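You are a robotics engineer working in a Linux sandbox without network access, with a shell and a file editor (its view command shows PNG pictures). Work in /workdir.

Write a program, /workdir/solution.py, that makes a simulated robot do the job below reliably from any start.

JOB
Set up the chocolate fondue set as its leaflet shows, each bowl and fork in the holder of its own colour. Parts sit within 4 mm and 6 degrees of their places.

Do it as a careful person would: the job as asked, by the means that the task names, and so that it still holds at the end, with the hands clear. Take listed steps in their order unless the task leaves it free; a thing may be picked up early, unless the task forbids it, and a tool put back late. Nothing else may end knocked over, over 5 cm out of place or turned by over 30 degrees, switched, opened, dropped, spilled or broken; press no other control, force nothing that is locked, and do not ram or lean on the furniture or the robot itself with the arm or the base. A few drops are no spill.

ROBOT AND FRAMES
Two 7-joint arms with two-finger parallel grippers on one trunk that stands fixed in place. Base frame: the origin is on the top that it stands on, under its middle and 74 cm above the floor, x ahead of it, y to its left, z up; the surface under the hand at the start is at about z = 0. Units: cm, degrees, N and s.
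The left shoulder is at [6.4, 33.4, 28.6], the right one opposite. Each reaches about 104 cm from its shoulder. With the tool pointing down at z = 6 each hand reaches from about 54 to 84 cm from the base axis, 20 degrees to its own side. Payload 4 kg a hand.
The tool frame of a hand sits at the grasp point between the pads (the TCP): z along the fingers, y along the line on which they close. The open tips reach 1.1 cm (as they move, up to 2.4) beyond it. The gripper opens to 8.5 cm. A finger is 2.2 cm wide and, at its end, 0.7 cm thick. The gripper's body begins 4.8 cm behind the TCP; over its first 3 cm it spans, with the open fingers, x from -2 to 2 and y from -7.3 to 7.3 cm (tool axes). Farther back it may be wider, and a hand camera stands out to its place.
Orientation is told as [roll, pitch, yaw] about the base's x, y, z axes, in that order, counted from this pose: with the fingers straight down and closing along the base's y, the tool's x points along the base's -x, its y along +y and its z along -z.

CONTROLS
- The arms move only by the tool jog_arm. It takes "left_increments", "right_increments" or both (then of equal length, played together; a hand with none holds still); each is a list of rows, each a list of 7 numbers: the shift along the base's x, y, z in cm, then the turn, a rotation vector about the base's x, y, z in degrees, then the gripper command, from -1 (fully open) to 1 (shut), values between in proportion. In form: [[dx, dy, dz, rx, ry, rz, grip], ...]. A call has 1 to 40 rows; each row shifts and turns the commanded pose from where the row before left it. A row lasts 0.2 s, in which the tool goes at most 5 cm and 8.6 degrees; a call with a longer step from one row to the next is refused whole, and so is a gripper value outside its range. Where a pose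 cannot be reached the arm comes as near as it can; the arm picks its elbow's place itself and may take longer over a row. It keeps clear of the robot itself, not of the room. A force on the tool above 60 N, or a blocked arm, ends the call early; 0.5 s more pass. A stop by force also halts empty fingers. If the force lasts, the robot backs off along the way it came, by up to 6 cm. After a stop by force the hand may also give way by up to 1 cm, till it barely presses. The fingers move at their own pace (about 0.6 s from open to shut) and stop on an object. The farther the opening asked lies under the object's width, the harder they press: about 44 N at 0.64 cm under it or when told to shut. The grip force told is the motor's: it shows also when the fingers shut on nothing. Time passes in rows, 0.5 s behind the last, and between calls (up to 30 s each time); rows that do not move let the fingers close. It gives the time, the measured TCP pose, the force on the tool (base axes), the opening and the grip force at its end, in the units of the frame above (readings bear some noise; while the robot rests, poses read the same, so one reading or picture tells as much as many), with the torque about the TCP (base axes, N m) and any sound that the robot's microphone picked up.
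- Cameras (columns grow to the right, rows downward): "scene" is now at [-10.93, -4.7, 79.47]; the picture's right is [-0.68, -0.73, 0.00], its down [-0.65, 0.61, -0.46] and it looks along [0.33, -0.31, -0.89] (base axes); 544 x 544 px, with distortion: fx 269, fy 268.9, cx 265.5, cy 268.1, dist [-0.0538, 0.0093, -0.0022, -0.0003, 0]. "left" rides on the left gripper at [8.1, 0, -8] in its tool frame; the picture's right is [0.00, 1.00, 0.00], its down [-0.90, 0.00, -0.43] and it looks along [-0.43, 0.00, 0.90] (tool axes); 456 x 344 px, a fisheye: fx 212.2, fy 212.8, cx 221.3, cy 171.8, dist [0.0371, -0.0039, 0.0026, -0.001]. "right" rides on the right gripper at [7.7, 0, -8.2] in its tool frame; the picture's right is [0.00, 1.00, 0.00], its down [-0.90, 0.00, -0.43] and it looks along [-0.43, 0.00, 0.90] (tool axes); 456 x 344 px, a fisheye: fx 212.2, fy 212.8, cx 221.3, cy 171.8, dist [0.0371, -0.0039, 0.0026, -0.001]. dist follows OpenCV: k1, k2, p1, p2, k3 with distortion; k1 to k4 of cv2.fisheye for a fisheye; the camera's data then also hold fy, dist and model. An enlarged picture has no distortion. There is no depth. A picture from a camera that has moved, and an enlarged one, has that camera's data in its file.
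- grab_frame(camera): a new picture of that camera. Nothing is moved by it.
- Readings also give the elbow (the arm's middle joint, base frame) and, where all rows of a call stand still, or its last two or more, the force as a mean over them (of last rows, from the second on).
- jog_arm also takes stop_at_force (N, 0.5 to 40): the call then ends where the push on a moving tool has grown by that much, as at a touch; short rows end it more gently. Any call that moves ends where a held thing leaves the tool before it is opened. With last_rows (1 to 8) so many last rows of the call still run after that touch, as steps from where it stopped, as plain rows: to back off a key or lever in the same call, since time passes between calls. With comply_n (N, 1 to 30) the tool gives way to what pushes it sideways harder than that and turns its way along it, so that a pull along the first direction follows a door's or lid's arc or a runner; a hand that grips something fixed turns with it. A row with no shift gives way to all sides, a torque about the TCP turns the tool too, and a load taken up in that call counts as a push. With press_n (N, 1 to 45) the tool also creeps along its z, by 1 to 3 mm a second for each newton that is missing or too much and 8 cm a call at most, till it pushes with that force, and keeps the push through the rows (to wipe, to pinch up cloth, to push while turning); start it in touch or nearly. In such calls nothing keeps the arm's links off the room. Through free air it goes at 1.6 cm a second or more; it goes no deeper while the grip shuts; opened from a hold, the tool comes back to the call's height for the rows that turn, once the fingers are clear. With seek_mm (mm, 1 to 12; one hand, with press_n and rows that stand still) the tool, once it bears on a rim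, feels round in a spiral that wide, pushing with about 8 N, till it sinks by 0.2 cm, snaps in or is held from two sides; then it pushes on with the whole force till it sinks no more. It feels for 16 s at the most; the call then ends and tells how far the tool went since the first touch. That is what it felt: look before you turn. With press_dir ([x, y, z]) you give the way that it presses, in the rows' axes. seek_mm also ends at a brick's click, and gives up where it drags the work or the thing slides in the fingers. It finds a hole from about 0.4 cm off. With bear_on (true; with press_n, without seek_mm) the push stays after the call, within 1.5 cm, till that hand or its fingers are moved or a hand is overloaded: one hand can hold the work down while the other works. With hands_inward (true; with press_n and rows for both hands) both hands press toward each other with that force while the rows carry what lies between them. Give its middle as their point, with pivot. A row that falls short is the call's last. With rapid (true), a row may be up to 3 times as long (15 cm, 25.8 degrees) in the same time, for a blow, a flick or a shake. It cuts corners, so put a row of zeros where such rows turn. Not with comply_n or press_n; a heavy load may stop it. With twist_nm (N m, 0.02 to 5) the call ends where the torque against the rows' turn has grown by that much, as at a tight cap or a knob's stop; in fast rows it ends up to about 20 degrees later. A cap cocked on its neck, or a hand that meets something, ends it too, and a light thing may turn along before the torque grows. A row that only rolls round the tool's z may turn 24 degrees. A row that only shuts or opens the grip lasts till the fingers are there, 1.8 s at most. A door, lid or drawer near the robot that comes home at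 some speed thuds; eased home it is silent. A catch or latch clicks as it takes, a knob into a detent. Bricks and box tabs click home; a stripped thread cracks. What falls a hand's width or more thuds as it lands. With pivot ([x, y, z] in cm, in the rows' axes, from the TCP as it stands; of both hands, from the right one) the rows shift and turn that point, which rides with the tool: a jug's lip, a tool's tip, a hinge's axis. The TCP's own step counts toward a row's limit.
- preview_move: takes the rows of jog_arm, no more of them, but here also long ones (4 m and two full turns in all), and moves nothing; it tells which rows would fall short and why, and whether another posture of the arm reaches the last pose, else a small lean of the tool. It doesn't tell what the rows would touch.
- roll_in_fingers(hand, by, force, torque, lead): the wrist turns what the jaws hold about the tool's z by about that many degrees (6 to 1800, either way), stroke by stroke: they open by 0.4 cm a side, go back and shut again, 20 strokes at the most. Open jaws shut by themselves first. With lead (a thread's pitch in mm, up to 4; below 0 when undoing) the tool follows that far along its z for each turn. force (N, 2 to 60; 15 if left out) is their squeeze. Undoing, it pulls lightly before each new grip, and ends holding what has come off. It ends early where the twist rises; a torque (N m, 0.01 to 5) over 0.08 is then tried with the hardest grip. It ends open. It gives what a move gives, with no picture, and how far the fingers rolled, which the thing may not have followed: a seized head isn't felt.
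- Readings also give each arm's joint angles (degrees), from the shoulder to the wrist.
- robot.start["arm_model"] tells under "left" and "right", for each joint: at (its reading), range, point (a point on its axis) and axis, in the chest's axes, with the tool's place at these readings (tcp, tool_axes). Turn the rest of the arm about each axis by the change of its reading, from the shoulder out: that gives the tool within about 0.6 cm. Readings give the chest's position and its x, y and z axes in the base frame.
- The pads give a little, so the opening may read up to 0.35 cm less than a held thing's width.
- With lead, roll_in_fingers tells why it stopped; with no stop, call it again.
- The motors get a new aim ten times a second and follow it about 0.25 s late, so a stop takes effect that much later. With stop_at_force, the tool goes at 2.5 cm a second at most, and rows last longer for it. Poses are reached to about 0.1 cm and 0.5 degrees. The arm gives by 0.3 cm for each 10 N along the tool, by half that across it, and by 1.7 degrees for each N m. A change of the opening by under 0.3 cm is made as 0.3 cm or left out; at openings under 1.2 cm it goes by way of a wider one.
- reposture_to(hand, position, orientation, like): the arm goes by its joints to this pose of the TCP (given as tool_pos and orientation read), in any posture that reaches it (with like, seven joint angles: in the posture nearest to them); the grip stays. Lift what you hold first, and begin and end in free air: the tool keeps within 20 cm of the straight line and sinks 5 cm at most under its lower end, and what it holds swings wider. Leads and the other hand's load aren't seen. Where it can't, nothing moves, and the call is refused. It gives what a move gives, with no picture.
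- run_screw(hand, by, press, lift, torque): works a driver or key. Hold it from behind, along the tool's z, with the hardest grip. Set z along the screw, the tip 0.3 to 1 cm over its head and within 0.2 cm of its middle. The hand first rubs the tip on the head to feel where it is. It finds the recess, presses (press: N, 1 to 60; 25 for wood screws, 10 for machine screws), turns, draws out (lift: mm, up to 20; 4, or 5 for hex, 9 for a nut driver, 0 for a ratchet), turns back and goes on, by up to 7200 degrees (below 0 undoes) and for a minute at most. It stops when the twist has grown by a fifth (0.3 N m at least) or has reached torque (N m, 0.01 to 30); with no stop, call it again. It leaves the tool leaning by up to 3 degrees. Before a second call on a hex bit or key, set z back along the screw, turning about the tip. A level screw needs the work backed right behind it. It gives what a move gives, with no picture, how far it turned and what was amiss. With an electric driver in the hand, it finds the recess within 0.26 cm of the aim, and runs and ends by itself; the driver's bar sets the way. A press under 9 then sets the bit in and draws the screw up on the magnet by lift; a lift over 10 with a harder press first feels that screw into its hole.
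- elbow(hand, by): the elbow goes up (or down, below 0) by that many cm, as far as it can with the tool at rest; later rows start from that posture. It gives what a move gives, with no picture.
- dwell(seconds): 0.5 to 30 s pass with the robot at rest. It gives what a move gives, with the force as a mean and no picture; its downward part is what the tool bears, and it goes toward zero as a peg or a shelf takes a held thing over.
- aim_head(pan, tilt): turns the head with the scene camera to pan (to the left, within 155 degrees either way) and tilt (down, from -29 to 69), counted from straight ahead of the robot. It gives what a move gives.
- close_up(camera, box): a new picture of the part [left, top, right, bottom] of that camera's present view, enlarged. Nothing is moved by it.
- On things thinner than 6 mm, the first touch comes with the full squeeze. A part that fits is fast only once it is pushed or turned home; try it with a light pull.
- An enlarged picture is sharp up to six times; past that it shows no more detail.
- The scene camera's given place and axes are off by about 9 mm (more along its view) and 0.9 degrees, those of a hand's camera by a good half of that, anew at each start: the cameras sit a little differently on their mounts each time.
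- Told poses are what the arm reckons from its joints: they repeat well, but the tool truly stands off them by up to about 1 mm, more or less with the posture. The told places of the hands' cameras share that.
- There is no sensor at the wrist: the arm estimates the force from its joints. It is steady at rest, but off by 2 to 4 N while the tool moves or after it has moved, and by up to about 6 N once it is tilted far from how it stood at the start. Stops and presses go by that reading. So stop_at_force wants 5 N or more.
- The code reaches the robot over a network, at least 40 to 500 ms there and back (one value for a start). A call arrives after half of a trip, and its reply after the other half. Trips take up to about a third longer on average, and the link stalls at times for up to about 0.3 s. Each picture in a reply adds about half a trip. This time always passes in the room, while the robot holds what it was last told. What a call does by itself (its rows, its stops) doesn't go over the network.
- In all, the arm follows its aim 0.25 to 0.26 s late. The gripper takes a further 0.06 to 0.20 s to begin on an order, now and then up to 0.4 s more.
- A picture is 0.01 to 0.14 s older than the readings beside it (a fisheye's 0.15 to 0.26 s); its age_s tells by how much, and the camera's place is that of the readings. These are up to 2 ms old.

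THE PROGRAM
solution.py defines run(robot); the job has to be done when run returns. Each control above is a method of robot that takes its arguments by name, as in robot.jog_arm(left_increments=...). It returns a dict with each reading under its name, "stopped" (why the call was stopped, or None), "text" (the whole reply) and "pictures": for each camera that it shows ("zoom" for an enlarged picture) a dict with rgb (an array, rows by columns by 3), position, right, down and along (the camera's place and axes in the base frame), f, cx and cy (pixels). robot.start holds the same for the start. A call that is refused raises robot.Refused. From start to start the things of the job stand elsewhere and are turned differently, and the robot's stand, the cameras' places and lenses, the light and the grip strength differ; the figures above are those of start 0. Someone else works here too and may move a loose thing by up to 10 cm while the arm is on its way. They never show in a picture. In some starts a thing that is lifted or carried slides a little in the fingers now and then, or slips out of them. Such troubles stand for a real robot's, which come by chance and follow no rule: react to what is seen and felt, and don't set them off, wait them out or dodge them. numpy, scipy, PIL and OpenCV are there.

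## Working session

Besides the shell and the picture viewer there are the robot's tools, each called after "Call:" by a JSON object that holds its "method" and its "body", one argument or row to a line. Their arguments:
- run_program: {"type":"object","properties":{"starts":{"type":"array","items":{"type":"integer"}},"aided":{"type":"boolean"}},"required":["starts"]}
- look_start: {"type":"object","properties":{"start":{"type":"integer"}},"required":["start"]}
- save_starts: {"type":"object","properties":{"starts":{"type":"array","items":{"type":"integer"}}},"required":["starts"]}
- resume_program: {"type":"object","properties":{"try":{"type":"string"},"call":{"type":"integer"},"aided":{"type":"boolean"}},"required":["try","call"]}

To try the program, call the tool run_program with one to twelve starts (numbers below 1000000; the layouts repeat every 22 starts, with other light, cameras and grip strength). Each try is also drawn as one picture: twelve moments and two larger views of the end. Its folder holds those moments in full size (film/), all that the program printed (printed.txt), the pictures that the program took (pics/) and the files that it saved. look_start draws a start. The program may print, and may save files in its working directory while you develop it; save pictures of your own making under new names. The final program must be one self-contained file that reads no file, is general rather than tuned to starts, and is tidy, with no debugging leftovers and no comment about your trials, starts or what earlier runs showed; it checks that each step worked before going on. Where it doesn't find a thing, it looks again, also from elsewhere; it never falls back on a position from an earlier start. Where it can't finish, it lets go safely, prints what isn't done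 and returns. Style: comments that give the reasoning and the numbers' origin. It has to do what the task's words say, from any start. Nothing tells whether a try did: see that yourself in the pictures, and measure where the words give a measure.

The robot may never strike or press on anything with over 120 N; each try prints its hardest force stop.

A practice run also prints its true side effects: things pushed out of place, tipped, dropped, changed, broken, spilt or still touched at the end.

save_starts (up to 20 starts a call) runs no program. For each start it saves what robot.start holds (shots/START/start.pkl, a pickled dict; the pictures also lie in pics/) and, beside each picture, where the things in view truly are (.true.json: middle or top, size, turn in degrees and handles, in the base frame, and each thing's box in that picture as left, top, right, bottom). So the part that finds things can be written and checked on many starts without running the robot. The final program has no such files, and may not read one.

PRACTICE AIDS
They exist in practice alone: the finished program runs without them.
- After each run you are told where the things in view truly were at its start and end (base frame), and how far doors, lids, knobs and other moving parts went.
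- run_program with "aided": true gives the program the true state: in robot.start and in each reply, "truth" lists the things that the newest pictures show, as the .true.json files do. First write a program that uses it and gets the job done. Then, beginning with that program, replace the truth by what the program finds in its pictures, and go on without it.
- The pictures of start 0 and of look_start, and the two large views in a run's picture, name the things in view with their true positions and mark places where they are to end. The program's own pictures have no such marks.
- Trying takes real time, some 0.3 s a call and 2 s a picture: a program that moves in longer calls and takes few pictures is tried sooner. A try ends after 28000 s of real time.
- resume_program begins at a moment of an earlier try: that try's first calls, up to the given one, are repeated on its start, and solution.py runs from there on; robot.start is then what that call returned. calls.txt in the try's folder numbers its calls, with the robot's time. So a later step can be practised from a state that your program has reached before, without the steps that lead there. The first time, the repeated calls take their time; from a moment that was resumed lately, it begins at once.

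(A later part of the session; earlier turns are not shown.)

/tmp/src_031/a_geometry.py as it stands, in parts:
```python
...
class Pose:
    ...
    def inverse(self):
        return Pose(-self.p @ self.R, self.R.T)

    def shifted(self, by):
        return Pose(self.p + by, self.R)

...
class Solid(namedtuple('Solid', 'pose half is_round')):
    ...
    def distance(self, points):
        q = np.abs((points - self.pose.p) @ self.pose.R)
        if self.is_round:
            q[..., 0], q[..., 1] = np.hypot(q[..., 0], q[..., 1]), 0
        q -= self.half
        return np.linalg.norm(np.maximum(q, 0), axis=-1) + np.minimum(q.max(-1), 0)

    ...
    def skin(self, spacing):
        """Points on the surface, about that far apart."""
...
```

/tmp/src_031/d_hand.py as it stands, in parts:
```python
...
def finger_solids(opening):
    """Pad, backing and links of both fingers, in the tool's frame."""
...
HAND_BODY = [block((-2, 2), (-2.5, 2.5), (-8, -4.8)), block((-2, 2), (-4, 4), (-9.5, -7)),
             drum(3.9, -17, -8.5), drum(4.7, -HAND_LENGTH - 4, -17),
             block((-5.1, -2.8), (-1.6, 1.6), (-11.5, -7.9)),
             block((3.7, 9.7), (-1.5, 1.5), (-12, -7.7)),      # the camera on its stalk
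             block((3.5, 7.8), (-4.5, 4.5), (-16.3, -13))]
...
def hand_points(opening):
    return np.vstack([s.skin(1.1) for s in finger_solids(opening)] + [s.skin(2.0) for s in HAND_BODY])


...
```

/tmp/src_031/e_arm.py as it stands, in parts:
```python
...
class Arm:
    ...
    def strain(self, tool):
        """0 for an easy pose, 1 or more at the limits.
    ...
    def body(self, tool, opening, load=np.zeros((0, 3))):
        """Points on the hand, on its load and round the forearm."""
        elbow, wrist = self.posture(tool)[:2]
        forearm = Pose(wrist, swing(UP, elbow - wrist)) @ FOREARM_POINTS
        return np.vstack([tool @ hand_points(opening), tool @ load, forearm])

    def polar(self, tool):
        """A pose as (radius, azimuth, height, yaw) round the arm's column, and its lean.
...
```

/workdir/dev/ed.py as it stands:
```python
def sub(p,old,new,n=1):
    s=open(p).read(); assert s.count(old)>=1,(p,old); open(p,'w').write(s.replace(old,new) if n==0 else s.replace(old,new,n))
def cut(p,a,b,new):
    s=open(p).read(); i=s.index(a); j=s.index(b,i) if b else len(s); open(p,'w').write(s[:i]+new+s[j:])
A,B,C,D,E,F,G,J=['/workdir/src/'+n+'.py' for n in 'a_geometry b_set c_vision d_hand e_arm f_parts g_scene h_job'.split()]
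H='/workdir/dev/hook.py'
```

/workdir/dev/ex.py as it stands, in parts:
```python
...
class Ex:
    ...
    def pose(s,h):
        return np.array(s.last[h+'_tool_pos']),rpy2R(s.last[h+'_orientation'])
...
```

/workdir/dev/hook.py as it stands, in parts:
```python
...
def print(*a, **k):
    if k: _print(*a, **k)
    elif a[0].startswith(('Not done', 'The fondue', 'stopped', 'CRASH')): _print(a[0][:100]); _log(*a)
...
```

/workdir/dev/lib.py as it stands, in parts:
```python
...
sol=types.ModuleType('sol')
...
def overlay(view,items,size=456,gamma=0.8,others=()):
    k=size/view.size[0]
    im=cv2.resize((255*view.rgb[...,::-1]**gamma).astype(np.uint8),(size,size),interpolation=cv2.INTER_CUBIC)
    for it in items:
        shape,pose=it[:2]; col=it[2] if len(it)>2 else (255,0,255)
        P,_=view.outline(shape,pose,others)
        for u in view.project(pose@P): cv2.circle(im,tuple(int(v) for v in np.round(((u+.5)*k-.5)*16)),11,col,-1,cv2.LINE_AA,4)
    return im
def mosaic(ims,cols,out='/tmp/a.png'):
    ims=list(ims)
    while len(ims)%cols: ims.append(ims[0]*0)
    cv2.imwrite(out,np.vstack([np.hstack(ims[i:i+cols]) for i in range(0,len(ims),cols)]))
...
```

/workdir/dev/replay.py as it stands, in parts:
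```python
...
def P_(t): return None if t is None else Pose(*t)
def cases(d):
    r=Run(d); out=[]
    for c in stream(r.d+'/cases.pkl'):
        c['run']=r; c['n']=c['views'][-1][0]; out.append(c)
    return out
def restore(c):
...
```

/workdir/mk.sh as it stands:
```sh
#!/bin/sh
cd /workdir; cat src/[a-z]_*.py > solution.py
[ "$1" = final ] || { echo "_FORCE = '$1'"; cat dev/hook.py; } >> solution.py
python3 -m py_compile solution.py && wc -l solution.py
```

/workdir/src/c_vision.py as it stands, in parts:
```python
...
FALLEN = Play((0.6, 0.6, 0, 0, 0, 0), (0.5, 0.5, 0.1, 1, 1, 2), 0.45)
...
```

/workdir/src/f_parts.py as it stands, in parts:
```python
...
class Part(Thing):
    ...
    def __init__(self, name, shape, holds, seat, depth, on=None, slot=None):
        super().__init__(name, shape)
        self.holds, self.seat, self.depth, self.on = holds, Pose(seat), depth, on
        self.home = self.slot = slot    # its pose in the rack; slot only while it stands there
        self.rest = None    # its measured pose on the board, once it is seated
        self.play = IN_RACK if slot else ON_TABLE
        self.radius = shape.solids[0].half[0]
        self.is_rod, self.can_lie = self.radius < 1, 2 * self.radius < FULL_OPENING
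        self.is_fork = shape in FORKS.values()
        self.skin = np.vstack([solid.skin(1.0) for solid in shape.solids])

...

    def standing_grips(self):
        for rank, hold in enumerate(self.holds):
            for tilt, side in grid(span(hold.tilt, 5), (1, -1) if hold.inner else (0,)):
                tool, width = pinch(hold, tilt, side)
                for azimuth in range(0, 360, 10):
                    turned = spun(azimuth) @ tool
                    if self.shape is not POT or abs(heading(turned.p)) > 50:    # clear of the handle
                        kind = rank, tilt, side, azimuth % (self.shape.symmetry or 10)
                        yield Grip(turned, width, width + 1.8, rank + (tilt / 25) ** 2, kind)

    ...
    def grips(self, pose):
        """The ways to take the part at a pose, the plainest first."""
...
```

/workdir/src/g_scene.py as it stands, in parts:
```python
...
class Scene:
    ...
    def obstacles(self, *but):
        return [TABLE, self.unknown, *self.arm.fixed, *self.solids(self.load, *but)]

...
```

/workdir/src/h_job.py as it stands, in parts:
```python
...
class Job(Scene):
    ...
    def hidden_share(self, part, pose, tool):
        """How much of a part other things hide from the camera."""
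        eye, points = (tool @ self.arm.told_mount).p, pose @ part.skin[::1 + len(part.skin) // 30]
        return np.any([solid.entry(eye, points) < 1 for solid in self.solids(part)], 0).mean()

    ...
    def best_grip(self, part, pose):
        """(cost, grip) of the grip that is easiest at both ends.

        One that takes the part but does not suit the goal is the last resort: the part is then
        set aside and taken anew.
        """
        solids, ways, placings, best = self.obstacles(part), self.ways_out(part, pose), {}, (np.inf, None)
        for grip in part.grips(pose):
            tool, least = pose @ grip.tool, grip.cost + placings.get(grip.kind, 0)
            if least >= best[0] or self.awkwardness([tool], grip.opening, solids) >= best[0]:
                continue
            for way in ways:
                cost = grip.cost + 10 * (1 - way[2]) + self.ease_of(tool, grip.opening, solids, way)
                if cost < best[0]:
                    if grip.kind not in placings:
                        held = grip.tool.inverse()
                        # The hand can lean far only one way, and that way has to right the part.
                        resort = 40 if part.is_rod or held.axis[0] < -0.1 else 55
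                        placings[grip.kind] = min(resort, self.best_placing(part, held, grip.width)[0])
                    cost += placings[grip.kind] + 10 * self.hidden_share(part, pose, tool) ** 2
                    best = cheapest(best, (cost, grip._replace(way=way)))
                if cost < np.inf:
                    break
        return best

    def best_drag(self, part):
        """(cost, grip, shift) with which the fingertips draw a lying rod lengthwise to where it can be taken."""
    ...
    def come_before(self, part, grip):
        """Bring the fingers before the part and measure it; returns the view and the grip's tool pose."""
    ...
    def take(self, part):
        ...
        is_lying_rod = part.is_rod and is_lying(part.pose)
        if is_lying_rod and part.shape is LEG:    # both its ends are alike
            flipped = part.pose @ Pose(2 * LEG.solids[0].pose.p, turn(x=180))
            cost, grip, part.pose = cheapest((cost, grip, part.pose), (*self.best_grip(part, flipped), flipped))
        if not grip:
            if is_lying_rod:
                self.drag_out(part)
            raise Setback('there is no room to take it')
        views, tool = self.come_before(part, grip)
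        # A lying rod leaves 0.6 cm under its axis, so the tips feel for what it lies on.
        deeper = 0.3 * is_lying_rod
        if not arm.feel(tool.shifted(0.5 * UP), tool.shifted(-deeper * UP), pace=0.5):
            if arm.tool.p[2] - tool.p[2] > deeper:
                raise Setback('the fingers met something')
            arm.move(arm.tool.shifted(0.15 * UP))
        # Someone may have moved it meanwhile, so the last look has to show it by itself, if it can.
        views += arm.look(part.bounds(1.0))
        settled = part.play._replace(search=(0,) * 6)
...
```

```bash
cd /workdir; awk '/== pot ring #172/{f=1} /#20[0-9] /{f=0} f' runs/032_start58/log.txt | grep -v "route top\|cands" | cut -c1-250 | head -40
```

```text
== pot ring #172 [ 28.44 -69.35  -0.  ] tilt 0.0 cost 0.2 polar [ 42.4 -51.8   2.8   2. ] lean 5 slant 5 w 3.1 way [0. 0. 1.] cpu 0.8
    #173 jog 18 rows t=304 [ 32.15 -66.22   9.82] F [-0.4, -0.3, 0.5] w 4.88 q [-41  34  16 103 -11  49  12] 
  measure pot ring 0.72 [ 28.51 -69.28   0.04] tilt 0.0 vs truth [-0.09  0.12  0.04] tilt 0 foot 0.0 yaw 0
    #176 jog 1 rows t=307 [ 32.26 -66.21   9.8 ] F [0.2, 0.5, 0.4] w 4.88 q [-41  34  16 103 -12  49  12] 
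    #177 jog 15 rows t=311 [ 32.2  -66.22   3.98] F [0.0, 0.0, 1.1] w 4.88 q [-42  40  14 106 -14  40  14] stopped in row 15 (right hand): the force on the tool changed by as mu
    #178 jog 3 rows t=312 [ 32.27 -66.26   3.97] F [0.5, -0.6, 0.7] w 4.88 q [-42  41  14 106 -14  40  14] stopped in row 2 (right hand): the force on the tool changed by as muc
  !! Setback in take : the fingers met something
    #179 jog 1 rows t=313 [ 32.26 -66.26   3.96] F [0.6, -0.5, -0.1] w 5.89 q [-42  41  14 106 -14  40  14] 
    #180 jog 6 rows t=315 [ 32.31 -66.25   9.87] F [0.4, 0.2, 0.0] w 5.89 q [-41  34  16 103 -11  50  13] 
    #181 jog 7 rows t=317 [ 32.31 -66.22  20.04] F [-0.1, -0.4, -0.7] w 5.89 q [-40  26  18  95  -8  66  10] 
    #182 jog 1 rows t=318 [ 32.3  -66.22  20.  ] F [-0.2, -0.4, -0.8] w 8.5 q [-40  26  18  95  -8  66  10] 
    #183 jog 14 rows t=321 [ 27.18 -70.95  24.44] F [1.5, -1.0, 0.0] w 8.5 q [-34  22  38  94 -15  68 -52] 
    #186 jog 13 rows t=326 [ 29.74 -71.15  24.43] F [0.4, -0.6, 0.7] w 8.5 q [-44  23  22  91  -9  68   9] 
    #189 jog 13 rows t=331 [ 30.76 -68.8   24.44] F [0.6, -1.5, 0.2] w 8.5 q [-51  21   6  93  -2  67  70] 
  find pot ring True [ 35.95 -69.44  -0.  ] tilt 0.0 vs truth [-0.15 -0.04 -0.  ] tilt 0 foot 0.0 yaw 120 cpu 1.1
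== pot ring #191 [ 35.95 -69.44  -0.  ] tilt 0.0 cost 0.2 polar [ 47.32 -56.48   2.87   1.74] lean 10 slant 10 w 3.1 way [0. 0. 1.] cpu 1.0
    #192 jog 13 rows t=338 [ 32.2  -72.48   9.84] F [-1.0, -1.0, 0.8] w 4.91 q [-44  43  20  87 -14  63  14] 
  measure pot ring 0.64 [ 36.   -69.37  -0.01] tilt 0.1 vs truth [-0.1   0.03 -0.01] tilt 0 foot 0.0 yaw 120
    #195 jog 1 rows t=341 [ 32.25 -72.4    9.89] F [-0.7, -1.4, 0.4] w 4.91 q [-44  43  20  87 -14  63  14] 
    #196 jog 15 rows t=344 [ 32.28 -72.35   2.85] F [0.2, -0.5, 1.1] w 4.91 q [-45  49  18  90 -16  54  15] 
  measure pot ring 0.68 [ 36.04 -69.34  -0.04] tilt 0.1 vs truth [-0.05  0.06 -0.04] tilt 0 foot 0.0 yaw 120
  measure pot ring 0.69 [ 36.01 -69.36  -0.01] tilt 0.2 vs truth [-0.08  0.04 -0.01] tilt 0 foot 0.0 yaw 120
    #199 jog 1 rows t=347 [ 32.28 -72.36   2.87] F [0.1, -0.6, 1.3] w 2.92 q [-45  49  18  90 -16  54  15] 
```

```bash
cd /workdir; cat > /tmp/v59.py <<'EOF'
import sys;sys.path.insert(0,'/workdir/dev')
from replay import *
cs=cases('032_start59')
c=[c for c in cs if c['kind']=='find_fallen' and c['name']=='blue fork'][1]
j,part,V=restore(c)
m=[x for x in cs if x['kind']=='measure' and x['name']=='blue fork' and x['n']==409][0]
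part.pose=P_(m['poses']['blue fork']); part.play=FALLEN
cost,g=j.best_grip(part,part.pose)
tool=part.pose@g.tool
print(cost,g.kind,tool.p,tool.R)
names=['TABLE','unknown']+['fixed']*len(j.arm.fixed)+[t.name+str(i) for t in j.things if t is not part for i,_ in enumerate(t.solids)]
S=j.obstacles(part)
for dz in (0,1.2):
    T=tool.shifted(dz*g.way)
    B=j.arm.body(T,g.opening)
    for n,s in zip(names,S):
        d=s.distance(B)
        if d.min()<2.5: print(dz,n,'%.2f'%d.min(),B[d.argmin()],T.inverse()@B[d.argmin()])
ims=[overlay(v,[(part.shape,part.pose)]) for v in V[:3]]
mosaic(ims,3)
EOF
python3 /tmp/v59.py; cat src/d_hand.py; ls runs/032_start59/film
```

```text
51.025094378153625 (np.float64(0.4), 0, 0.4, 180, np.int64(36), 0) [ 26.04 -24.79   2.82] [[ 0.66 -0.59 -0.48]
 [-0.47 -0.81  0.34]
 [-0.59  0.   -0.81]]
0 TABLE 0.19 [ 25.15 -25.07   0.19] [1.1  0.75 2.45]
0 board0 1.77 [ 35.19 -33.25   3.35] [ 9.7  1.5 -7.7]
0 pot ring0 1.02 [ 33.77 -35.93   9.59] [  6.37   4.5  -13.  ]
0 pot ring3 2.33 [ 35.5  -37.17  10.09] [  7.8    4.5  -14.65]
0 red bowl0 1.80 [ 36.55 -34.24   5.67] [  9.7    1.5  -10.57]
0 green bowl0 2.22 [ 25.37 -30.29   5.72] [ 0.47  4.85 -3.93]
0 pot0 2.19 [ 34.4  -36.38  13.11] [  4.93   4.5  -16.3 ]
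0 pot2 0.16 [ 30.23 -32.63  13.82] [ -0.    3.9 -13.6]
0 lid0 2.32 [ 32.14 -34.85  15.96] [  1.05   4.58 -17.  ]
1.2 TABLE 1.18 [ 25.83 -24.96   1.18] [1.1  0.75 2.45]
1.2 pot ring0 1.62 [ 35.39 -36.5    9.73] [  7.8   4.5 -13. ]
1.2 red bowl0 2.00 [ 36.55 -33.63   5.49] [ 9.7   1.5  -9.13]
1.2 pot2 0.18 [ 30.91 -32.52  14.8 ] [ -0.    3.9 -13.6]
# ------------------------------------------------------------------------------- the arm and its hand

FULL_OPENING = 8.5
FINGERS_DOWN = np.diag([-1.0, 1.0, -1.0])
UPPER_ARM, FOREARM, HAND_LENGTH = 42.1, 31.4, 31.0    # from the arm model: joint to joint to TCP


def fingertip(opening):
    """How far the tips reach past the TCP: they swing on links of 5.75 cm, from 1.1 to 2.45."""
    return np.sqrt(5.75 ** 2 - (opening / 2 - 0.55) ** 2) - 3.3


def finger_solids(opening):
    """Pad, backing and links of both fingers, in the tool's frame."""
    h, tip = opening / 2, fingertip(opening)
    knuckle_y, knuckle_z = (np.interp(opening, (0, 2.1, 5.5, 8.5), v)
                            for v in ((5.0, 5.5, 6.0, 6.1), (-5.7, -6.3, -7.3, -8.2)))
    solids = []
    for s in (1, -1):
        solids += [block((-1.1, 1.1), (s * h, s * (h + 0.7)), (tip - 3.75, tip)),
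                   block((-0.9, 0.9), (s * (h + 0.7), s * (h + 1.35)), (tip - 4.3, tip - 0.6)),
                   bar((0, s * (h + 1.0), tip - 4.1), (0, s * (h + 2.8), tip - 5.1), 1.4, 0.7),
                   bar((0, s * (h + 2.4), tip - 4.9), (0, s * knuckle_y, knuckle_z), 1.4, 0.7),
                   bar((0, s * knuckle_y, knuckle_z), (0, s * 3.1, -8.4), 1.4, 0.7),
                   bar((0, s * (h + 0.7), tip - 4.4), (0, s * 1.3, -7.5), 1.95, 0.6)]
    return solids


HAND_BODY = [block((-2, 2), (-2.5, 2.5), (-8, -4.8)), block((-2, 2), (-4, 4), (-9.5, -7)),
             drum(3.9, -17, -8.5), drum(4.7, -HAND_LENGTH - 4, -17),
             block((-5.1, -2.8), (-1.6, 1.6), (-11.5, -7.9)),
             block((3.7, 9.7), (-1.5, 1.5), (-12, -7.7)),      # the camera on its stalk
             block((3.5, 7.8), (-4.5, 4.5), (-16.3, -13))]
FOREARM_POINTS = drum(4.7, 0, FOREARM).skin(4.0)


@lru_cache(maxsize=None)
def hand_points(opening):
    return np.vstack([s.skin(1.1) for s in finger_solids(opening)] + [s.skin(2.0) for s in HAND_BODY])


def fixed_solids(shoulder):
    """The arm's own column and shoulder, and the mast of the scene camera."""
    x, y, z = shoulder
    return [drum(4.7, 0, z - 8, x, y), drum(6.0, z - 8, z + 6, x, y),
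            drum(5.2, 0, 6), block((-5, 7.5), (-4, 4), (3, 12)), bar((3, 0, 8), (-9, 0, 78), 4.0)]


def camera_pose(picture):
    u, _, v = np.linalg.svd(np.array([picture['right'], picture['down'], picture['along']], float).T)
    return Pose(picture['position'], u @ v)


def tool_pose(readings, hand='right'):
    R = Rotation.from_euler('xyz', readings[hand + '_orientation'], degrees=True).as_matrix()
    return Pose(readings[hand + '_tool_pos'], R @ FINGERS_DOWN)


def level(tool):
    """Upright axes with y along the tool's closing line."""
    return turn(z=heading(tool.R[:, 1]) - 90)


def leaning(yaw, tilt):
    """The tool's turn: tilt leans the fingers about their closing line, the way the camera looks."""
    return turn(z=yaw) @ turn(y=-tilt) @ FINGERS_DOWN


00_0s.png
01_71s.png
02_109s.png
03_175s.png
04_247s.png
05_392s.png
06_537s.png
07_785s.png
08_929s.png
09_1149s.png
10_1342s.png
11_1627s.png
```

View /tmp/a.png

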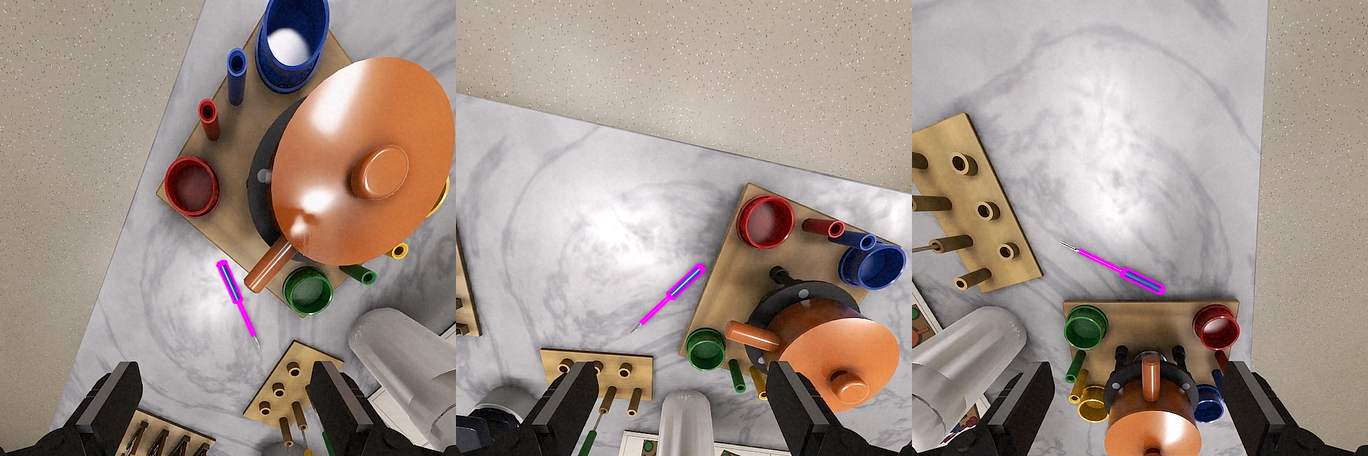

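```bash
cd /workdir; cat > /tmp/e3.py <<'EOF'
import sys; sys.path.insert(0,'dev')
from ed import *
sub(F,'''        self.rest = None    # its measured pose on the board, once it is seated
''','''        self.rest = None    # its measured pose on the board, once it is seated
        self.tried = []    # the tool poses at which the hand has set out to take it
''')
sub(F,'''    def standing_grips(self):
''','''    def times_tried(self, tool):
        """How often it was tried with the fingers and the camera within 3 cm of where this pose has them."""
        marks = np.array([(0, 0, 0), (8, 0, -8)])
        return sum(np.linalg.norm(tool @ marks - earlier @ marks, axis=1).max() < 3 for earlier in self.tried)

    def standing_grips(self):
''')
sub(J,'''                    cost += placings[grip.kind] + 10 * self.hidden_share(part, pose, tool) ** 2
''','''                    cost += placings[grip.kind] + 10 * self.hidden_share(part, pose, tool) ** 2
                    cost += 10 * part.times_tried(tool)    # what failed once would likely fail again
''')
sub(J,'''        views, tool = self.come_before(part, grip)
        # A lying''','''        part.tried.append(part.pose @ grip.tool)
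        views, tool = self.come_before(part, grip)
        # A lying''')
EOF
python3 /tmp/e3.py; cat >> /tmp/v59.py <<'EOF'
for k in range(4):
    part.tried.append(tool)
    cost,g=j.best_grip(part,part.pose); tool=part.pose@g.tool
    B=np.vstack([j.arm.body(tool.shifted(d*g.way),g.opening) for d in (0,2,4,7)])
    print('%.1f'%cost,g.kind,g.way,sorted((round(s.distance(B).min(),2),n) for n,s in zip(names,S))[:3])
EOF
python3 /tmp/v59.py | tail -4
```

```text
54.8 (np.float64(0.4), 0.7, 0.4, 180, np.int64(9), 0) [0. 0. 1.] [(np.float64(0.12), 'pot2'), (np.float64(0.19), 'TABLE'), (np.float64(2.17), 'lid0')]
61.0 (np.float64(0.4), 0, 0.4, 180, np.int64(36), 0) [0.57 0.09 0.82] [(np.float64(0.16), 'pot2'), (np.float64(0.19), 'TABLE'), (np.float64(1.02), 'pot ring0')]
61.2 (np.float64(1.2), 0, 0.4, 180, np.int64(27), 0) [0.95 0.15 0.26] [(np.float64(0.19), 'pot2'), (np.float64(0.23), 'TABLE'), (np.float64(0.25), 'board0')]
62.5 (np.float64(1.2), 0, 0.4, 180, np.int64(9), 0) [0.95 0.15 0.26] [(np.float64(0.14), 'pot2'), (np.float64(0.16), 'board0'), (np.float64(0.23), 'TABLE')]
```

```bash
cd /workdir; cat > /tmp/v59b.py <<'EOF'
import sys;sys.path.insert(0,'/workdir/dev')
from replay import *
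import lib
cs=cases('032_start59')
c=[c for c in cs if c['kind']=='find_fallen' and c['name']=='blue fork'][1]
j,part,V=restore(c)
m=[x for x in cs if x['kind']=='measure' and x['name']=='blue fork' and x['n']==409][0]
part.pose=P_(m['poses']['blue fork']); part.play=FALLEN
names=['TABLE','unknown']+['fixed']*len(j.arm.fixed)+[t.name+str(i) for t in j.things if t is not part for i,_ in enumerate(t.solids)]
S=j.obstacles(part)
print(part.pose.p,part.pose.axis)
for sp in (2.0,1.4,1.0):
    lib.sol.hand_points=lru_cache(None)(lambda o,sp=sp: np.vstack([s.skin(1.1) for s in finger_solids(o)] + [s.skin(sp) for s in HAND_BODY]))
    part.tried=[]
    print(sp,len(lib.sol.hand_points(1.0)))
    for k in range(3):
        t=time.time()
        cost,g=j.best_grip(part,part.pose)
        if not g: print(' none; drag',j.best_drag(part)[::2]); break
        tool=part.pose@g.tool; part.tried.append(tool)
        B=np.vstack([j.arm.body(tool.shifted(d*g.way),g.opening) for d in np.arange(0,7,.3)])
        print(' %.1f'%cost,np.array(g.kind),g.way,[(float(a),b) for a,b in sorted((round(s.distance(B).min(),2),n) for n,s in zip(names,S))[:3]],'%.1fs'%(time.time()-t))
# why not the lower shaft
for g in part.grips(part.pose):
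    if g.width<1 and g.kind[1]<0 and g.kind[2]==0.4 and g.kind[5]==0 and abs(g.kind[4]) in (0,18,36):
        tool=part.pose@g.tool; B=j.arm.body(tool,g.opening)
        print(np.array(g.kind),'strain %.2f'%j.arm.strain(tool),'yaw %.0f'%j.arm.polar(tool)[0][3],[(float(a),b) for a,b in sorted((round(s.distance(B).min(),2),n) for n,s in zip(names,S))[:2]])
EOF
python3 /tmp/v59b.py
```

```text
[ 20.83 -21.02   0.6 ] [ 0.81 -0.59 -0.  ]
2.0 1012
 51.0 [  0.4   0.    0.4 180.   36.    0. ] [0.57 0.09 0.82] [(-0.02, 'pot2'), (0.19, 'TABLE'), (1.02, 'pot ring0')] 1.3s
 54.8 [  0.4   0.7   0.4 180.    9.    0. ] [0. 0. 1.] [(0.12, 'pot2'), (0.19, 'TABLE'), (2.17, 'lid0')] 1.2s
 61.0 [  0.4   0.    0.4 180.   36.    0. ] [0.57 0.09 0.82] [(-0.02, 'pot2'), (0.19, 'TABLE'), (1.02, 'pot ring0')] 1.2s
1.4 1436
 56.5 [  1.2   -1.15   0.4  180.     9.     0.  ] [0. 0. 1.] [(0.23, 'TABLE'), (0.28, 'pot2'), (1.49, 'board0')] 1.2s
 66.5 [  1.2   -1.15   0.4  180.     9.     0.  ] [0. 0. 1.] [(0.23, 'TABLE'), (0.28, 'pot2'), (1.49, 'board0')] 1.2s
 76.5 [  1.2   -1.15   0.4  180.     9.     0.  ] [0. 0. 1.] [(0.23, 'TABLE'), (0.28, 'pot2'), (1.49, 'board0')] 1.2s
1.0 2073
 56.6 [  1.2   -1.15   0.4  180.     9.     0.  ] [0. 0. 1.] [(0.23, 'TABLE'), (0.27, 'pot2'), (1.49, 'board0')] 1.3s
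 66.6 [  1.2   -1.15   0.4  180.     9.     0.  ] [0. 0. 1.] [(0.23, 'TABLE'), (0.27, 'pot2'), (1.49, 'board0')] 1.3s
 76.6 [  1.2   -1.15   0.4  180.     9.     0.  ] [0. 0. 1.] [(0.23, 'TABLE'), (0.27, 'pot2'), (1.49, 'board0')] 1.3s
[  0.4  -0.7   0.4   0.  -36.    0. ] strain 1.83 yaw 117 [(-0.23, 'pot2'), (0.19, 'TABLE')]
[  0.4  -0.7   0.4 180.   36.    0. ] strain 0.00 yaw -63 [(-0.23, 'pot2'), (0.19, 'TABLE')]
[  0.4  -0.7   0.4   0.  -18.    0. ] strain 1.73 yaw 116 [(0.19, 'TABLE'), (2.41, 'green bowl0')]
[  0.4  -0.7   0.4 180.   18.    0. ] strain 0.75 yaw -64 [(-0.54, 'pot2'), (0.19, 'TABLE')]
[  0.4   -1.15   0.4    0.   -36.     0.  ] strain 1.86 yaw 114 [(0.04, 'pot2'), (0.19, 'TABLE')]
[  0.4   -1.15   0.4  180.    36.     0.  ] strain 0.00 yaw -66 [(-0.62, 'pot2'), (0.19, 'TABLE')]
[  0.4   -1.15   0.4    0.   -18.     0.  ] strain 1.79 yaw 113 [(0.19, 'TABLE'), (2.86, 'green bowl0')]
[  0.4   -1.15   0.4  180.    18.     0.  ] strain 1.01 yaw -67 [(0.03, 'pot2'), (0.19, 'TABLE')]
[ 0.4 -0.7  0.4  0.   0.   0. ] strain 2.30 yaw 115 [(0.19, 'TABLE'), (3.1, 'green bowl0')]
[  0.4  -0.7   0.4 180.    0.    0. ] strain 2.30 yaw -65 [(0.19, 'TABLE'), (2.1, 'pot2')]
[ 0.4  -1.15  0.4   0.    0.    0.  ] strain 2.45 yaw 112 [(0.19, 'TABLE'), (3.77, 'green bowl0')]
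[  0.4   -1.15   0.4  180.     0.     0.  ] strain 2.45 yaw -68 [(0.19, 'TABLE'), (2.94, 'pot2')]
[ 0.4 -0.7  0.4  0.  18.   0. ] strain 2.92 yaw 115 [(0.19, 'TABLE'), (0.95, 'green fork0')]
[  0.4  -0.7   0.4 180.  -18.    0. ] strain 2.92 yaw -65 [(0.19, 'TABLE'), (3.91, 'green bowl0')]
[ 0.4  -1.15  0.4   0.   18.    0.  ] strain 2.88 yaw 111 [(-0.15, 'green fork0'), (-0.05, 'green fork1')]
[  0.4   -1.15   0.4  180.   -18.     0.  ] strain 2.88 yaw -69 [(0.19, 'TABLE'), (4.01, 'rack0')]
[ 0.4 -0.7  0.4  0.  36.   0. ] strain 2.28 yaw 114 [(-0.31, 'green fork0'), (-0.11, 'green fork1')]
[  0.4  -0.7   0.4 180.  -36.    0. ] strain 2.28 yaw -66 [(0.19, 'TABLE'), (0.63, 'green fork0')]
[ 0.4  -1.15  0.4   0.   36.    0.  ] strain 2.08 yaw 110 [(-0.42, 'yellow fork0'), (-0.3, 'green fork0')]
[  0.4   -1.15   0.4  180.   -36.     0.  ] strain 2.08 yaw -70 [(-0.06, 'yellow fork0'), (0.08, 'yellow fork1')]
```

```bash
cd /workdir; python3 - <<'EOF'
import sys; sys.path.insert(0,'dev')
from ed import *
sub(D,'''def hand_points(opening):
    return np.vstack([s.skin(1.1) for s in finger_solids(opening)] + [s.skin(2.0) for s in HAND_BODY])''',
'''def hand_points(opening):
    """Points on the hand, too close together for a rod or the pot's handle to pass between them."""
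    return np.vstack([s.skin(1.1) for s in finger_solids(opening)] + [s.skin(1.4) for s in HAND_BODY])''')
EOF
./mk.sh 'tea light|leg 1|red bowl|^lid|blue fork'; rm -rf /tmp/src_033; cp -r src /tmp/src_033
```

```text
1911 solution.py
```

Call:
{"method": "run_program", "body": {
  "starts": [59,60,61,62,63,64],
  "aided": true
}}

```text
start 59: the program ran to its end; ended at 1210 s after 623 calls; force stops 0; side effects: none; picture: runs/033_start59/film.png
truly, at the start (base frame, cm): fondue board middle [29.8, -42.1, 3.8], turned 171.0 degrees; burner cup middle [27.7, -59.7, 1.1], turned 96.0 degrees; tea light middle [40.7, -61.2, 0.8], turned -136.0 degrees; stand leg middle [14.0, -21.0, 4.6], turned 96.0 degrees; stand leg middle [13.5, -16.1, 4.6], turned 96.0 degrees; stand leg middle [13.0, -11.1, 4.6], turned 96.0 degrees; pot ring middle [22.7, -71.2, 0.9], turned 90.0 degrees; fondue pot middle [7.9, -66.6, 3.3], turned 0.0 degrees; fondue pot lid middle [38.2, -73.0, 1.8], turned -67.0 degrees; green dip bowl middle [39.6, -8.1, 1.6], turned -17.0 degrees; green fondue fork middle [9.0, -18.8, 8.5], turned 96.0 degrees; yellow dip bowl middle [29.6, -7.6, 1.6], turned 115.0 degrees; yellow fondue fork middle [8.5, -14.3, 8.5], turned 96.0 degrees; red dip bowl middle [41.3, -23.8, 1.6], turned 106.0 degrees; red fondue fork middle [8.1, -9.7, 8.5], turned 96.0 degrees; blue dip bowl middle [21.5, -3.2, 1.6], turned 89.0 degrees
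truly, at the end (base frame, cm): fondue board middle [29.8, -42.1, 3.8], turned 171.0 degrees; burner cup middle [29.8, -42.1, 2.7], turned 107.0 degrees; tea light middle [29.8, -42.1, 3.8], turned -83.0 degrees; stand leg middle [25.7, -38.8, 5.4], turned 36.0 degrees; pot ring middle [29.8, -42.1, 8.8], turned 171.0 degrees; fondue pot middle [30.0, -39.6, 12.4], turned 176.0 degrees; fondue pot lid middle [29.7, -42.0, 16.9], turned -31.0 degrees; green dip bowl middle [21.6, -33.2, 3.2], turned 11.0 degrees; green fondue fork middle [18.9, -38.2, 9.4], turned 12.0 degrees; yellow dip bowl middle [19.2, -47.9, 3.2], turned 13.0 degrees; yellow fondue fork middle [18.2, -42.5, 9.3], turned -27.0 degrees; red dip bowl middle [40.3, -36.1, 3.2], turned 123.0 degrees; red fondue fork middle [41.5, -42.0, 9.3], turned 79.0 degrees; blue dip bowl middle [38.0, -51.0, 3.2], turned 58.0 degrees; blue fondue fork middle [40.3, -45.5, 9.4], turned -134.0 degrees; fork stand middle [10.9, -16.3, 2.9], turned 96.0 degrees
The fondue set is set up.

start 60: the program ran to its end; ended at 1242 s after 622 calls; force stops 0; side effects: none; picture: runs/033_start60/film.png
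truly, at the start (base frame, cm): fondue board middle [25.3, -40.1, 3.8], turned 89.0 degrees; burner cup middle [3.9, -42.1, 1.1], turned -79.0 degrees; tea light middle [41.6, -47.8, 0.8], turned 160.0 degrees; stand leg middle [18.6, -19.4, 4.6], turned 81.0 degrees; stand leg middle [19.4, -14.5, 4.6], turned 81.0 degrees; stand leg middle [20.2, -9.6, 4.6], turned 81.0 degrees; pot ring middle [23.5, -71.1, 0.9], turned 98.0 degrees; fondue pot middle [10.4, -64.0, 3.3], turned 2.0 degrees; fondue pot lid middle [37.7, -70.8, 1.8], turned 91.0 degrees; green dip bowl middle [41.6, -29.3, 1.6], turned -170.0 degrees; green fondue fork middle [14.4, -16.0, 8.5], turned 81.0 degrees; yellow dip bowl middle [44.8, -20.3, 1.6], turned 56.0 degrees; yellow fondue fork middle [15.1, -11.5, 8.5], turned 81.0 degrees; red dip bowl middle [28.5, -16.8, 1.6], turned 163.0 degrees; red fondue fork middle [15.9, -6.9, 8.5], turned 81.0 degrees; blue dip bowl middle [36.3, -5.1, 1.6], turned 69.0 degrees
truly, at the end (base frame, cm): fondue board middle [25.3, -40.1, 3.8], turned 89.0 degrees; burner cup middle [25.4, -40.1, 2.7], turned -28.0 degrees; tea light middle [26.6, -40.5, 4.5], turned 159.0 degrees; stand leg middle [28.0, -35.6, 5.4], turned 75.0 degrees; stand leg middle [20.1, -40.0, 5.4], turned 59.0 degrees; stand leg middle [27.9, -44.6, 5.4], turned 40.0 degrees; pot ring middle [25.4, -40.1, 8.8], turned 90.0 degrees; fondue pot middle [27.9, -39.9, 12.4], turned 89.0 degrees; fondue pot lid middle [25.4, -39.9, 16.9], turned 116.0 degrees; green dip bowl middle [33.0, -30.6, 3.2], turned -165.0 degrees; green fondue fork middle [27.6, -29.2, 9.4], turned 29.0 degrees; yellow dip bowl middle [18.0, -30.5, 3.2], turned 65.0 degrees; yellow fondue fork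 middle [23.4, -28.5, 9.3], turned 20.0 degrees; red dip bowl middle [32.8, -49.7, 3.2], turned 13.0 degrees; red fondue fork middle [27.1, -51.8, 9.3], turned 0.0 degrees; blue dip bowl middle [17.8, -49.6, 3.2], turned -10.0 degrees
Not done: tea light

start 61: the program ran to its end; ended at 1291 s after 606 calls; force stops 0; side effects: none; picture: runs/033_start61/film.png
truly, at the start (base frame, cm): fondue board middle [25.0, -51.5, 3.8], turned 90.0 degrees; burner cup middle [7.2, -44.3, 1.1], turned 118.0 degrees; tea light middle [41.4, -63.5, 0.8], turned -113.0 degrees; stand leg middle [19.9, -29.4, 4.6], turned 86.0 degrees; stand leg middle [20.2, -24.4, 4.6], turned 86.0 degrees; stand leg middle [20.6, -19.4, 4.6], turned 86.0 degrees; pot ring middle [23.1, -79.8, 0.9], turned 93.0 degrees; fondue pot middle [9.4, -74.0, 3.3], turned -1.0 degrees; fondue pot lid middle [38.2, -85.7, 1.8], turned 3.0 degrees; green dip bowl middle [39.1, -28.9, 1.6], turned 176.0 degrees; green fondue fork middle [15.4, -26.4, 8.5], turned 86.0 degrees; yellow dip bowl middle [31.4, -32.9, 1.6], turned -102.0 degrees; yellow fondue fork middle [15.7, -21.8, 8.5], turned 86.0 degrees; red dip bowl middle [34.3, -12.6, 1.6], turned 10.0 degrees; red fondue fork middle [15.9, -17.2, 8.5], turned 86.0 degrees; blue dip bowl middle [2.5, -21.6, 1.6], turned 104.0 degrees
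truly, at the end (base frame, cm): fondue board middle [25.0, -51.5, 3.8], turned 90.0 degrees; burner cup middle [25.0, -51.6, 2.7], turned 144.0 degrees; tea light middle [25.0, -51.6, 3.8], turned -148.0 degrees; stand leg middle [29.6, -37.4, 0.6], turned 87.0 degrees; stand leg middle [19.8, -51.5, 5.4], turned 29.0 degrees; stand leg middle [27.6, -56.0, 5.4], turned 20.0 degrees; pot ring middle [23.1, -79.8, 0.9], turned 93.0 degrees; fondue pot middle [9.4, -74.0, 3.3], turned -1.0 degrees; green dip bowl middle [32.5, -42.1, 3.2], turned 155.0 degrees; green fondue fork middle [26.6, -40.0, 9.3], turned 28.0 degrees; yellow dip bowl middle [17.5, -42.0, 3.2], turned 164.0 degrees; yellow fondue fork middle [22.8, -40.0, 9.4], turned 22.0 degrees; red dip bowl middle [32.5, -61.0, 3.2], turned -39.0 degrees; red fondue fork middle [26.9, -63.0, 9.4], turned 2.0 degrees; blue dip bowl middle [17.4, -61.0, 3.2], turned 164.0 degrees; blue fondue fork middle [23.1, -62.7, 9.4], turned -171.0 degrees
Not done: leg 1, pot ring, pot, lid

start 62: the program ran to its end; ended at 1165 s after 611 calls; force stops 0; side effects: none; picture: runs/033_start62/film.png
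truly, at the start (base frame, cm): fondue board middle [25.0, -31.5, 3.8], turned 90.0 degrees; burner cup middle [25.1, -49.6, 1.1], turned 142.0 degrees; tea light middle [40.6, -46.7, 0.8], turned 24.0 degrees; stand leg middle [19.7, -10.3, 4.6], turned 85.0 degrees; stand leg middle [20.1, -5.4, 4.6], turned 85.0 degrees; stand leg middle [20.6, -0.4, 4.6], turned 85.0 degrees; pot ring middle [22.0, -62.3, 0.9], turned 95.0 degrees; fondue pot middle [7.9, -57.6, 3.3], turned 2.0 degrees; fondue pot lid middle [38.1, -60.1, 1.8], turned -138.0 degrees; green dip bowl middle [41.0, -25.3, 1.6], turned -146.0 degrees; green fondue fork middle [15.2, -7.2, 8.5], turned 85.0 degrees; yellow dip bowl middle [29.4, -2.3, 1.6], turned -2.0 degrees; yellow fondue fork middle [15.6, -2.6, 8.5], turned 85.0 degrees; red dip bowl middle [44.2, -10.8, 1.6], turned -143.0 degrees; red fondue fork middle [16.0, 1.9, 8.5], turned 85.0 degrees; blue dip bowl middle [7.3, -21.0, 1.6], turned 56.0 degrees
truly, at the end (base frame, cm): fondue board middle [25.0, -31.5, 3.8], turned 90.0 degrees; burner cup middle [25.1, -31.5, 2.7], turned -170.0 degrees; tea light middle [25.1, -31.5, 3.8], turned 53.0 degrees; stand leg middle [27.6, -27.0, 5.4], turned 178.0 degrees; stand leg middle [19.8, -31.5, 5.4], turned 100.0 degrees; stand leg middle [27.6, -36.0, 5.4], turned 60.0 degrees; pot ring middle [25.0, -31.6, 8.8], turned -150.0 degrees; fondue pot middle [27.4, -31.5, 12.4], turned 91.0 degrees; fondue pot lid middle [25.0, -31.5, 16.9], turned -79.0 degrees; green dip bowl middle [32.6, -22.0, 3.2], turned -140.0 degrees; green fondue fork middle [26.6, -20.0, 9.3], turned 47.0 degrees; yellow dip bowl middle [17.6, -22.0, 3.2], turned 2.0 degrees; yellow fondue fork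 middle [22.8, -20.0, 9.3], turned 52.0 degrees; red dip bowl middle [32.5, -41.0, 3.2], turned 164.0 degrees; red fondue fork middle [26.9, -42.3, 9.3], turned -8.0 degrees; blue dip bowl middle [17.5, -41.0, 3.2], turned -73.0 degrees
The fondue set is set up.

start 63: the program ran to its end; ended at 1126 s after 622 calls; force stops 0; side effects: none; picture: runs/033_start63/film.png
truly, at the start (base frame, cm): fondue board middle [24.3, -34.6, 3.8], turned 86.0 degrees; burner cup middle [40.3, -42.5, 1.1], turned 0.0 degrees; tea light middle [33.1, -53.9, 0.8], turned 102.0 degrees; stand leg middle [15.7, -9.9, 4.6], turned 84.0 degrees; stand leg middle [16.3, -4.9, 4.6], turned 84.0 degrees; stand leg middle [16.8, 0.1, 4.6], turned 84.0 degrees; pot ring middle [22.0, -62.5, 0.9], turned 94.0 degrees; fondue pot middle [7.5, -58.1, 3.3], turned -175.0 degrees; fondue pot lid middle [37.9, -65.8, 1.8], turned -36.0 degrees; green dip bowl middle [35.1, -9.0, 1.6], turned 33.0 degrees; green fondue fork middle [11.3, -6.7, 8.5], turned 84.0 degrees; yellow dip bowl middle [28.6, 3.3, 1.6], turned 149.0 degrees; yellow fondue fork middle [11.8, -2.1, 8.5], turned 84.0 degrees; red dip bowl middle [5.2, -23.0, 1.6], turned 117.0 degrees; red fondue fork middle [12.3, 2.5, 8.5], turned 84.0 degrees; blue dip bowl middle [41.7, -18.5, 1.6], turned -154.0 degrees
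truly, at the end (base frame, cm): fondue board middle [24.3, -34.6, 3.8], turned 86.0 degrees; burner cup middle [24.4, -34.5, 2.7], turned 12.0 degrees; tea light middle [24.4, -34.5, 3.8], turned 156.0 degrees; stand leg middle [27.3, -30.3, 5.4], turned 157.0 degrees; stand leg middle [26.6, -39.3, 5.4], turned 55.0 degrees; pot ring middle [24.4, -34.6, 8.8], turned -154.0 degrees; fondue pot middle [26.8, -34.9, 12.4], turned 87.0 degrees; fondue pot lid middle [25.3, -35.3, 17.4], turned 0.0 degrees; green dip bowl middle [32.6, -25.7, 3.2], turned 8.0 degrees; green fondue fork middle [26.8, -23.2, 9.3], turned 25.0 degrees; yellow dip bowl middle [17.6, -24.5, 3.2], turned -160.0 degrees; yellow fondue fork middle [23.4, -23.5, 9.4], turned 35.0 degrees; red dip bowl middle [31.2, -44.5, 3.2], turned 80.0 degrees; red fondue fork middle [25.2, -46.1, 9.4], turned -25.0 degrees; blue dip bowl middle [16.2, -43.6, 3.2], turned 144.0 degrees; blue fondue fork middle [21.7, -45.2, 9.4], turned -17.0 degrees
Not done: lid

start 64: the program ran to its end; ended at 1145 s after 596 calls; force stops 0; side effects: none; picture: runs/033_start64/film.png
truly, at the start (base frame, cm): fondue board middle [25.0, -41.5, 3.8], turned 90.0 degrees; burner cup middle [4.4, -46.8, 1.1], turned 36.0 degrees; tea light middle [43.5, -55.7, 0.8], turned -42.0 degrees; stand leg middle [14.5, -18.7, 4.6], turned 68.0 degrees; stand leg middle [16.4, -14.1, 4.6], turned 68.0 degrees; stand leg middle [18.3, -9.5, 4.6], turned 68.0 degrees; pot ring middle [22.7, -71.2, 0.9], turned 90.0 degrees; fondue pot middle [8.1, -66.2, 3.3], turned -2.0 degrees; fondue pot lid middle [37.9, -72.0, 1.8], turned -27.0 degrees; green dip bowl middle [29.9, -4.4, 1.6], turned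 -172.0 degrees; green fondue fork middle [11.1, -14.4, 8.5], turned 68.0 degrees; yellow dip bowl middle [39.5, -5.5, 1.6], turned -40.0 degrees; yellow fondue fork middle [12.9, -10.2, 8.5], turned 68.0 degrees; red dip bowl middle [45.1, -43.6, 1.6], turned 131.0 degrees; red fondue fork middle [14.6, -5.9, 8.5], turned 68.0 degrees; blue dip bowl middle [35.8, -17.2, 1.6], turned -76.0 degrees
truly, at the end (base frame, cm): fondue board middle [25.0, -41.5, 3.8], turned 90.0 degrees; burner cup middle [25.1, -41.5, 2.7], turned 139.0 degrees; tea light middle [25.1, -41.4, 3.8], turned -74.0 degrees; stand leg middle [27.6, -37.0, 5.4], turned 40.0 degrees; stand leg middle [19.8, -41.5, 5.4], turned 42.0 degrees; stand leg middle [27.6, -46.0, 5.4], turned 42.0 degrees; pot ring middle [25.0, -41.5, 8.8], turned 90.0 degrees; fondue pot middle [27.5, -41.4, 12.4], turned 90.0 degrees; fondue pot lid middle [24.9, -41.5, 16.9], turned 27.0 degrees; green dip bowl middle [32.6, -32.0, 3.2], turned -120.0 degrees; green fondue fork middle [26.9, -30.8, 9.3], turned 0.0 degrees; yellow dip bowl middle [17.6, -32.0, 3.2], turned -1.0 degrees; yellow fondue fork middle [22.7, -30.4, 9.4], turned 1.0 degrees; red dip bowl middle [32.5, -51.0, 3.2], turned 109.0 degrees; red fondue fork middle [26.8, -52.7, 9.4], turned -50.0 degrees; blue dip bowl middle [17.4, -51.1, 3.2], turned -127.0 degrees
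The fondue set is set up.
```

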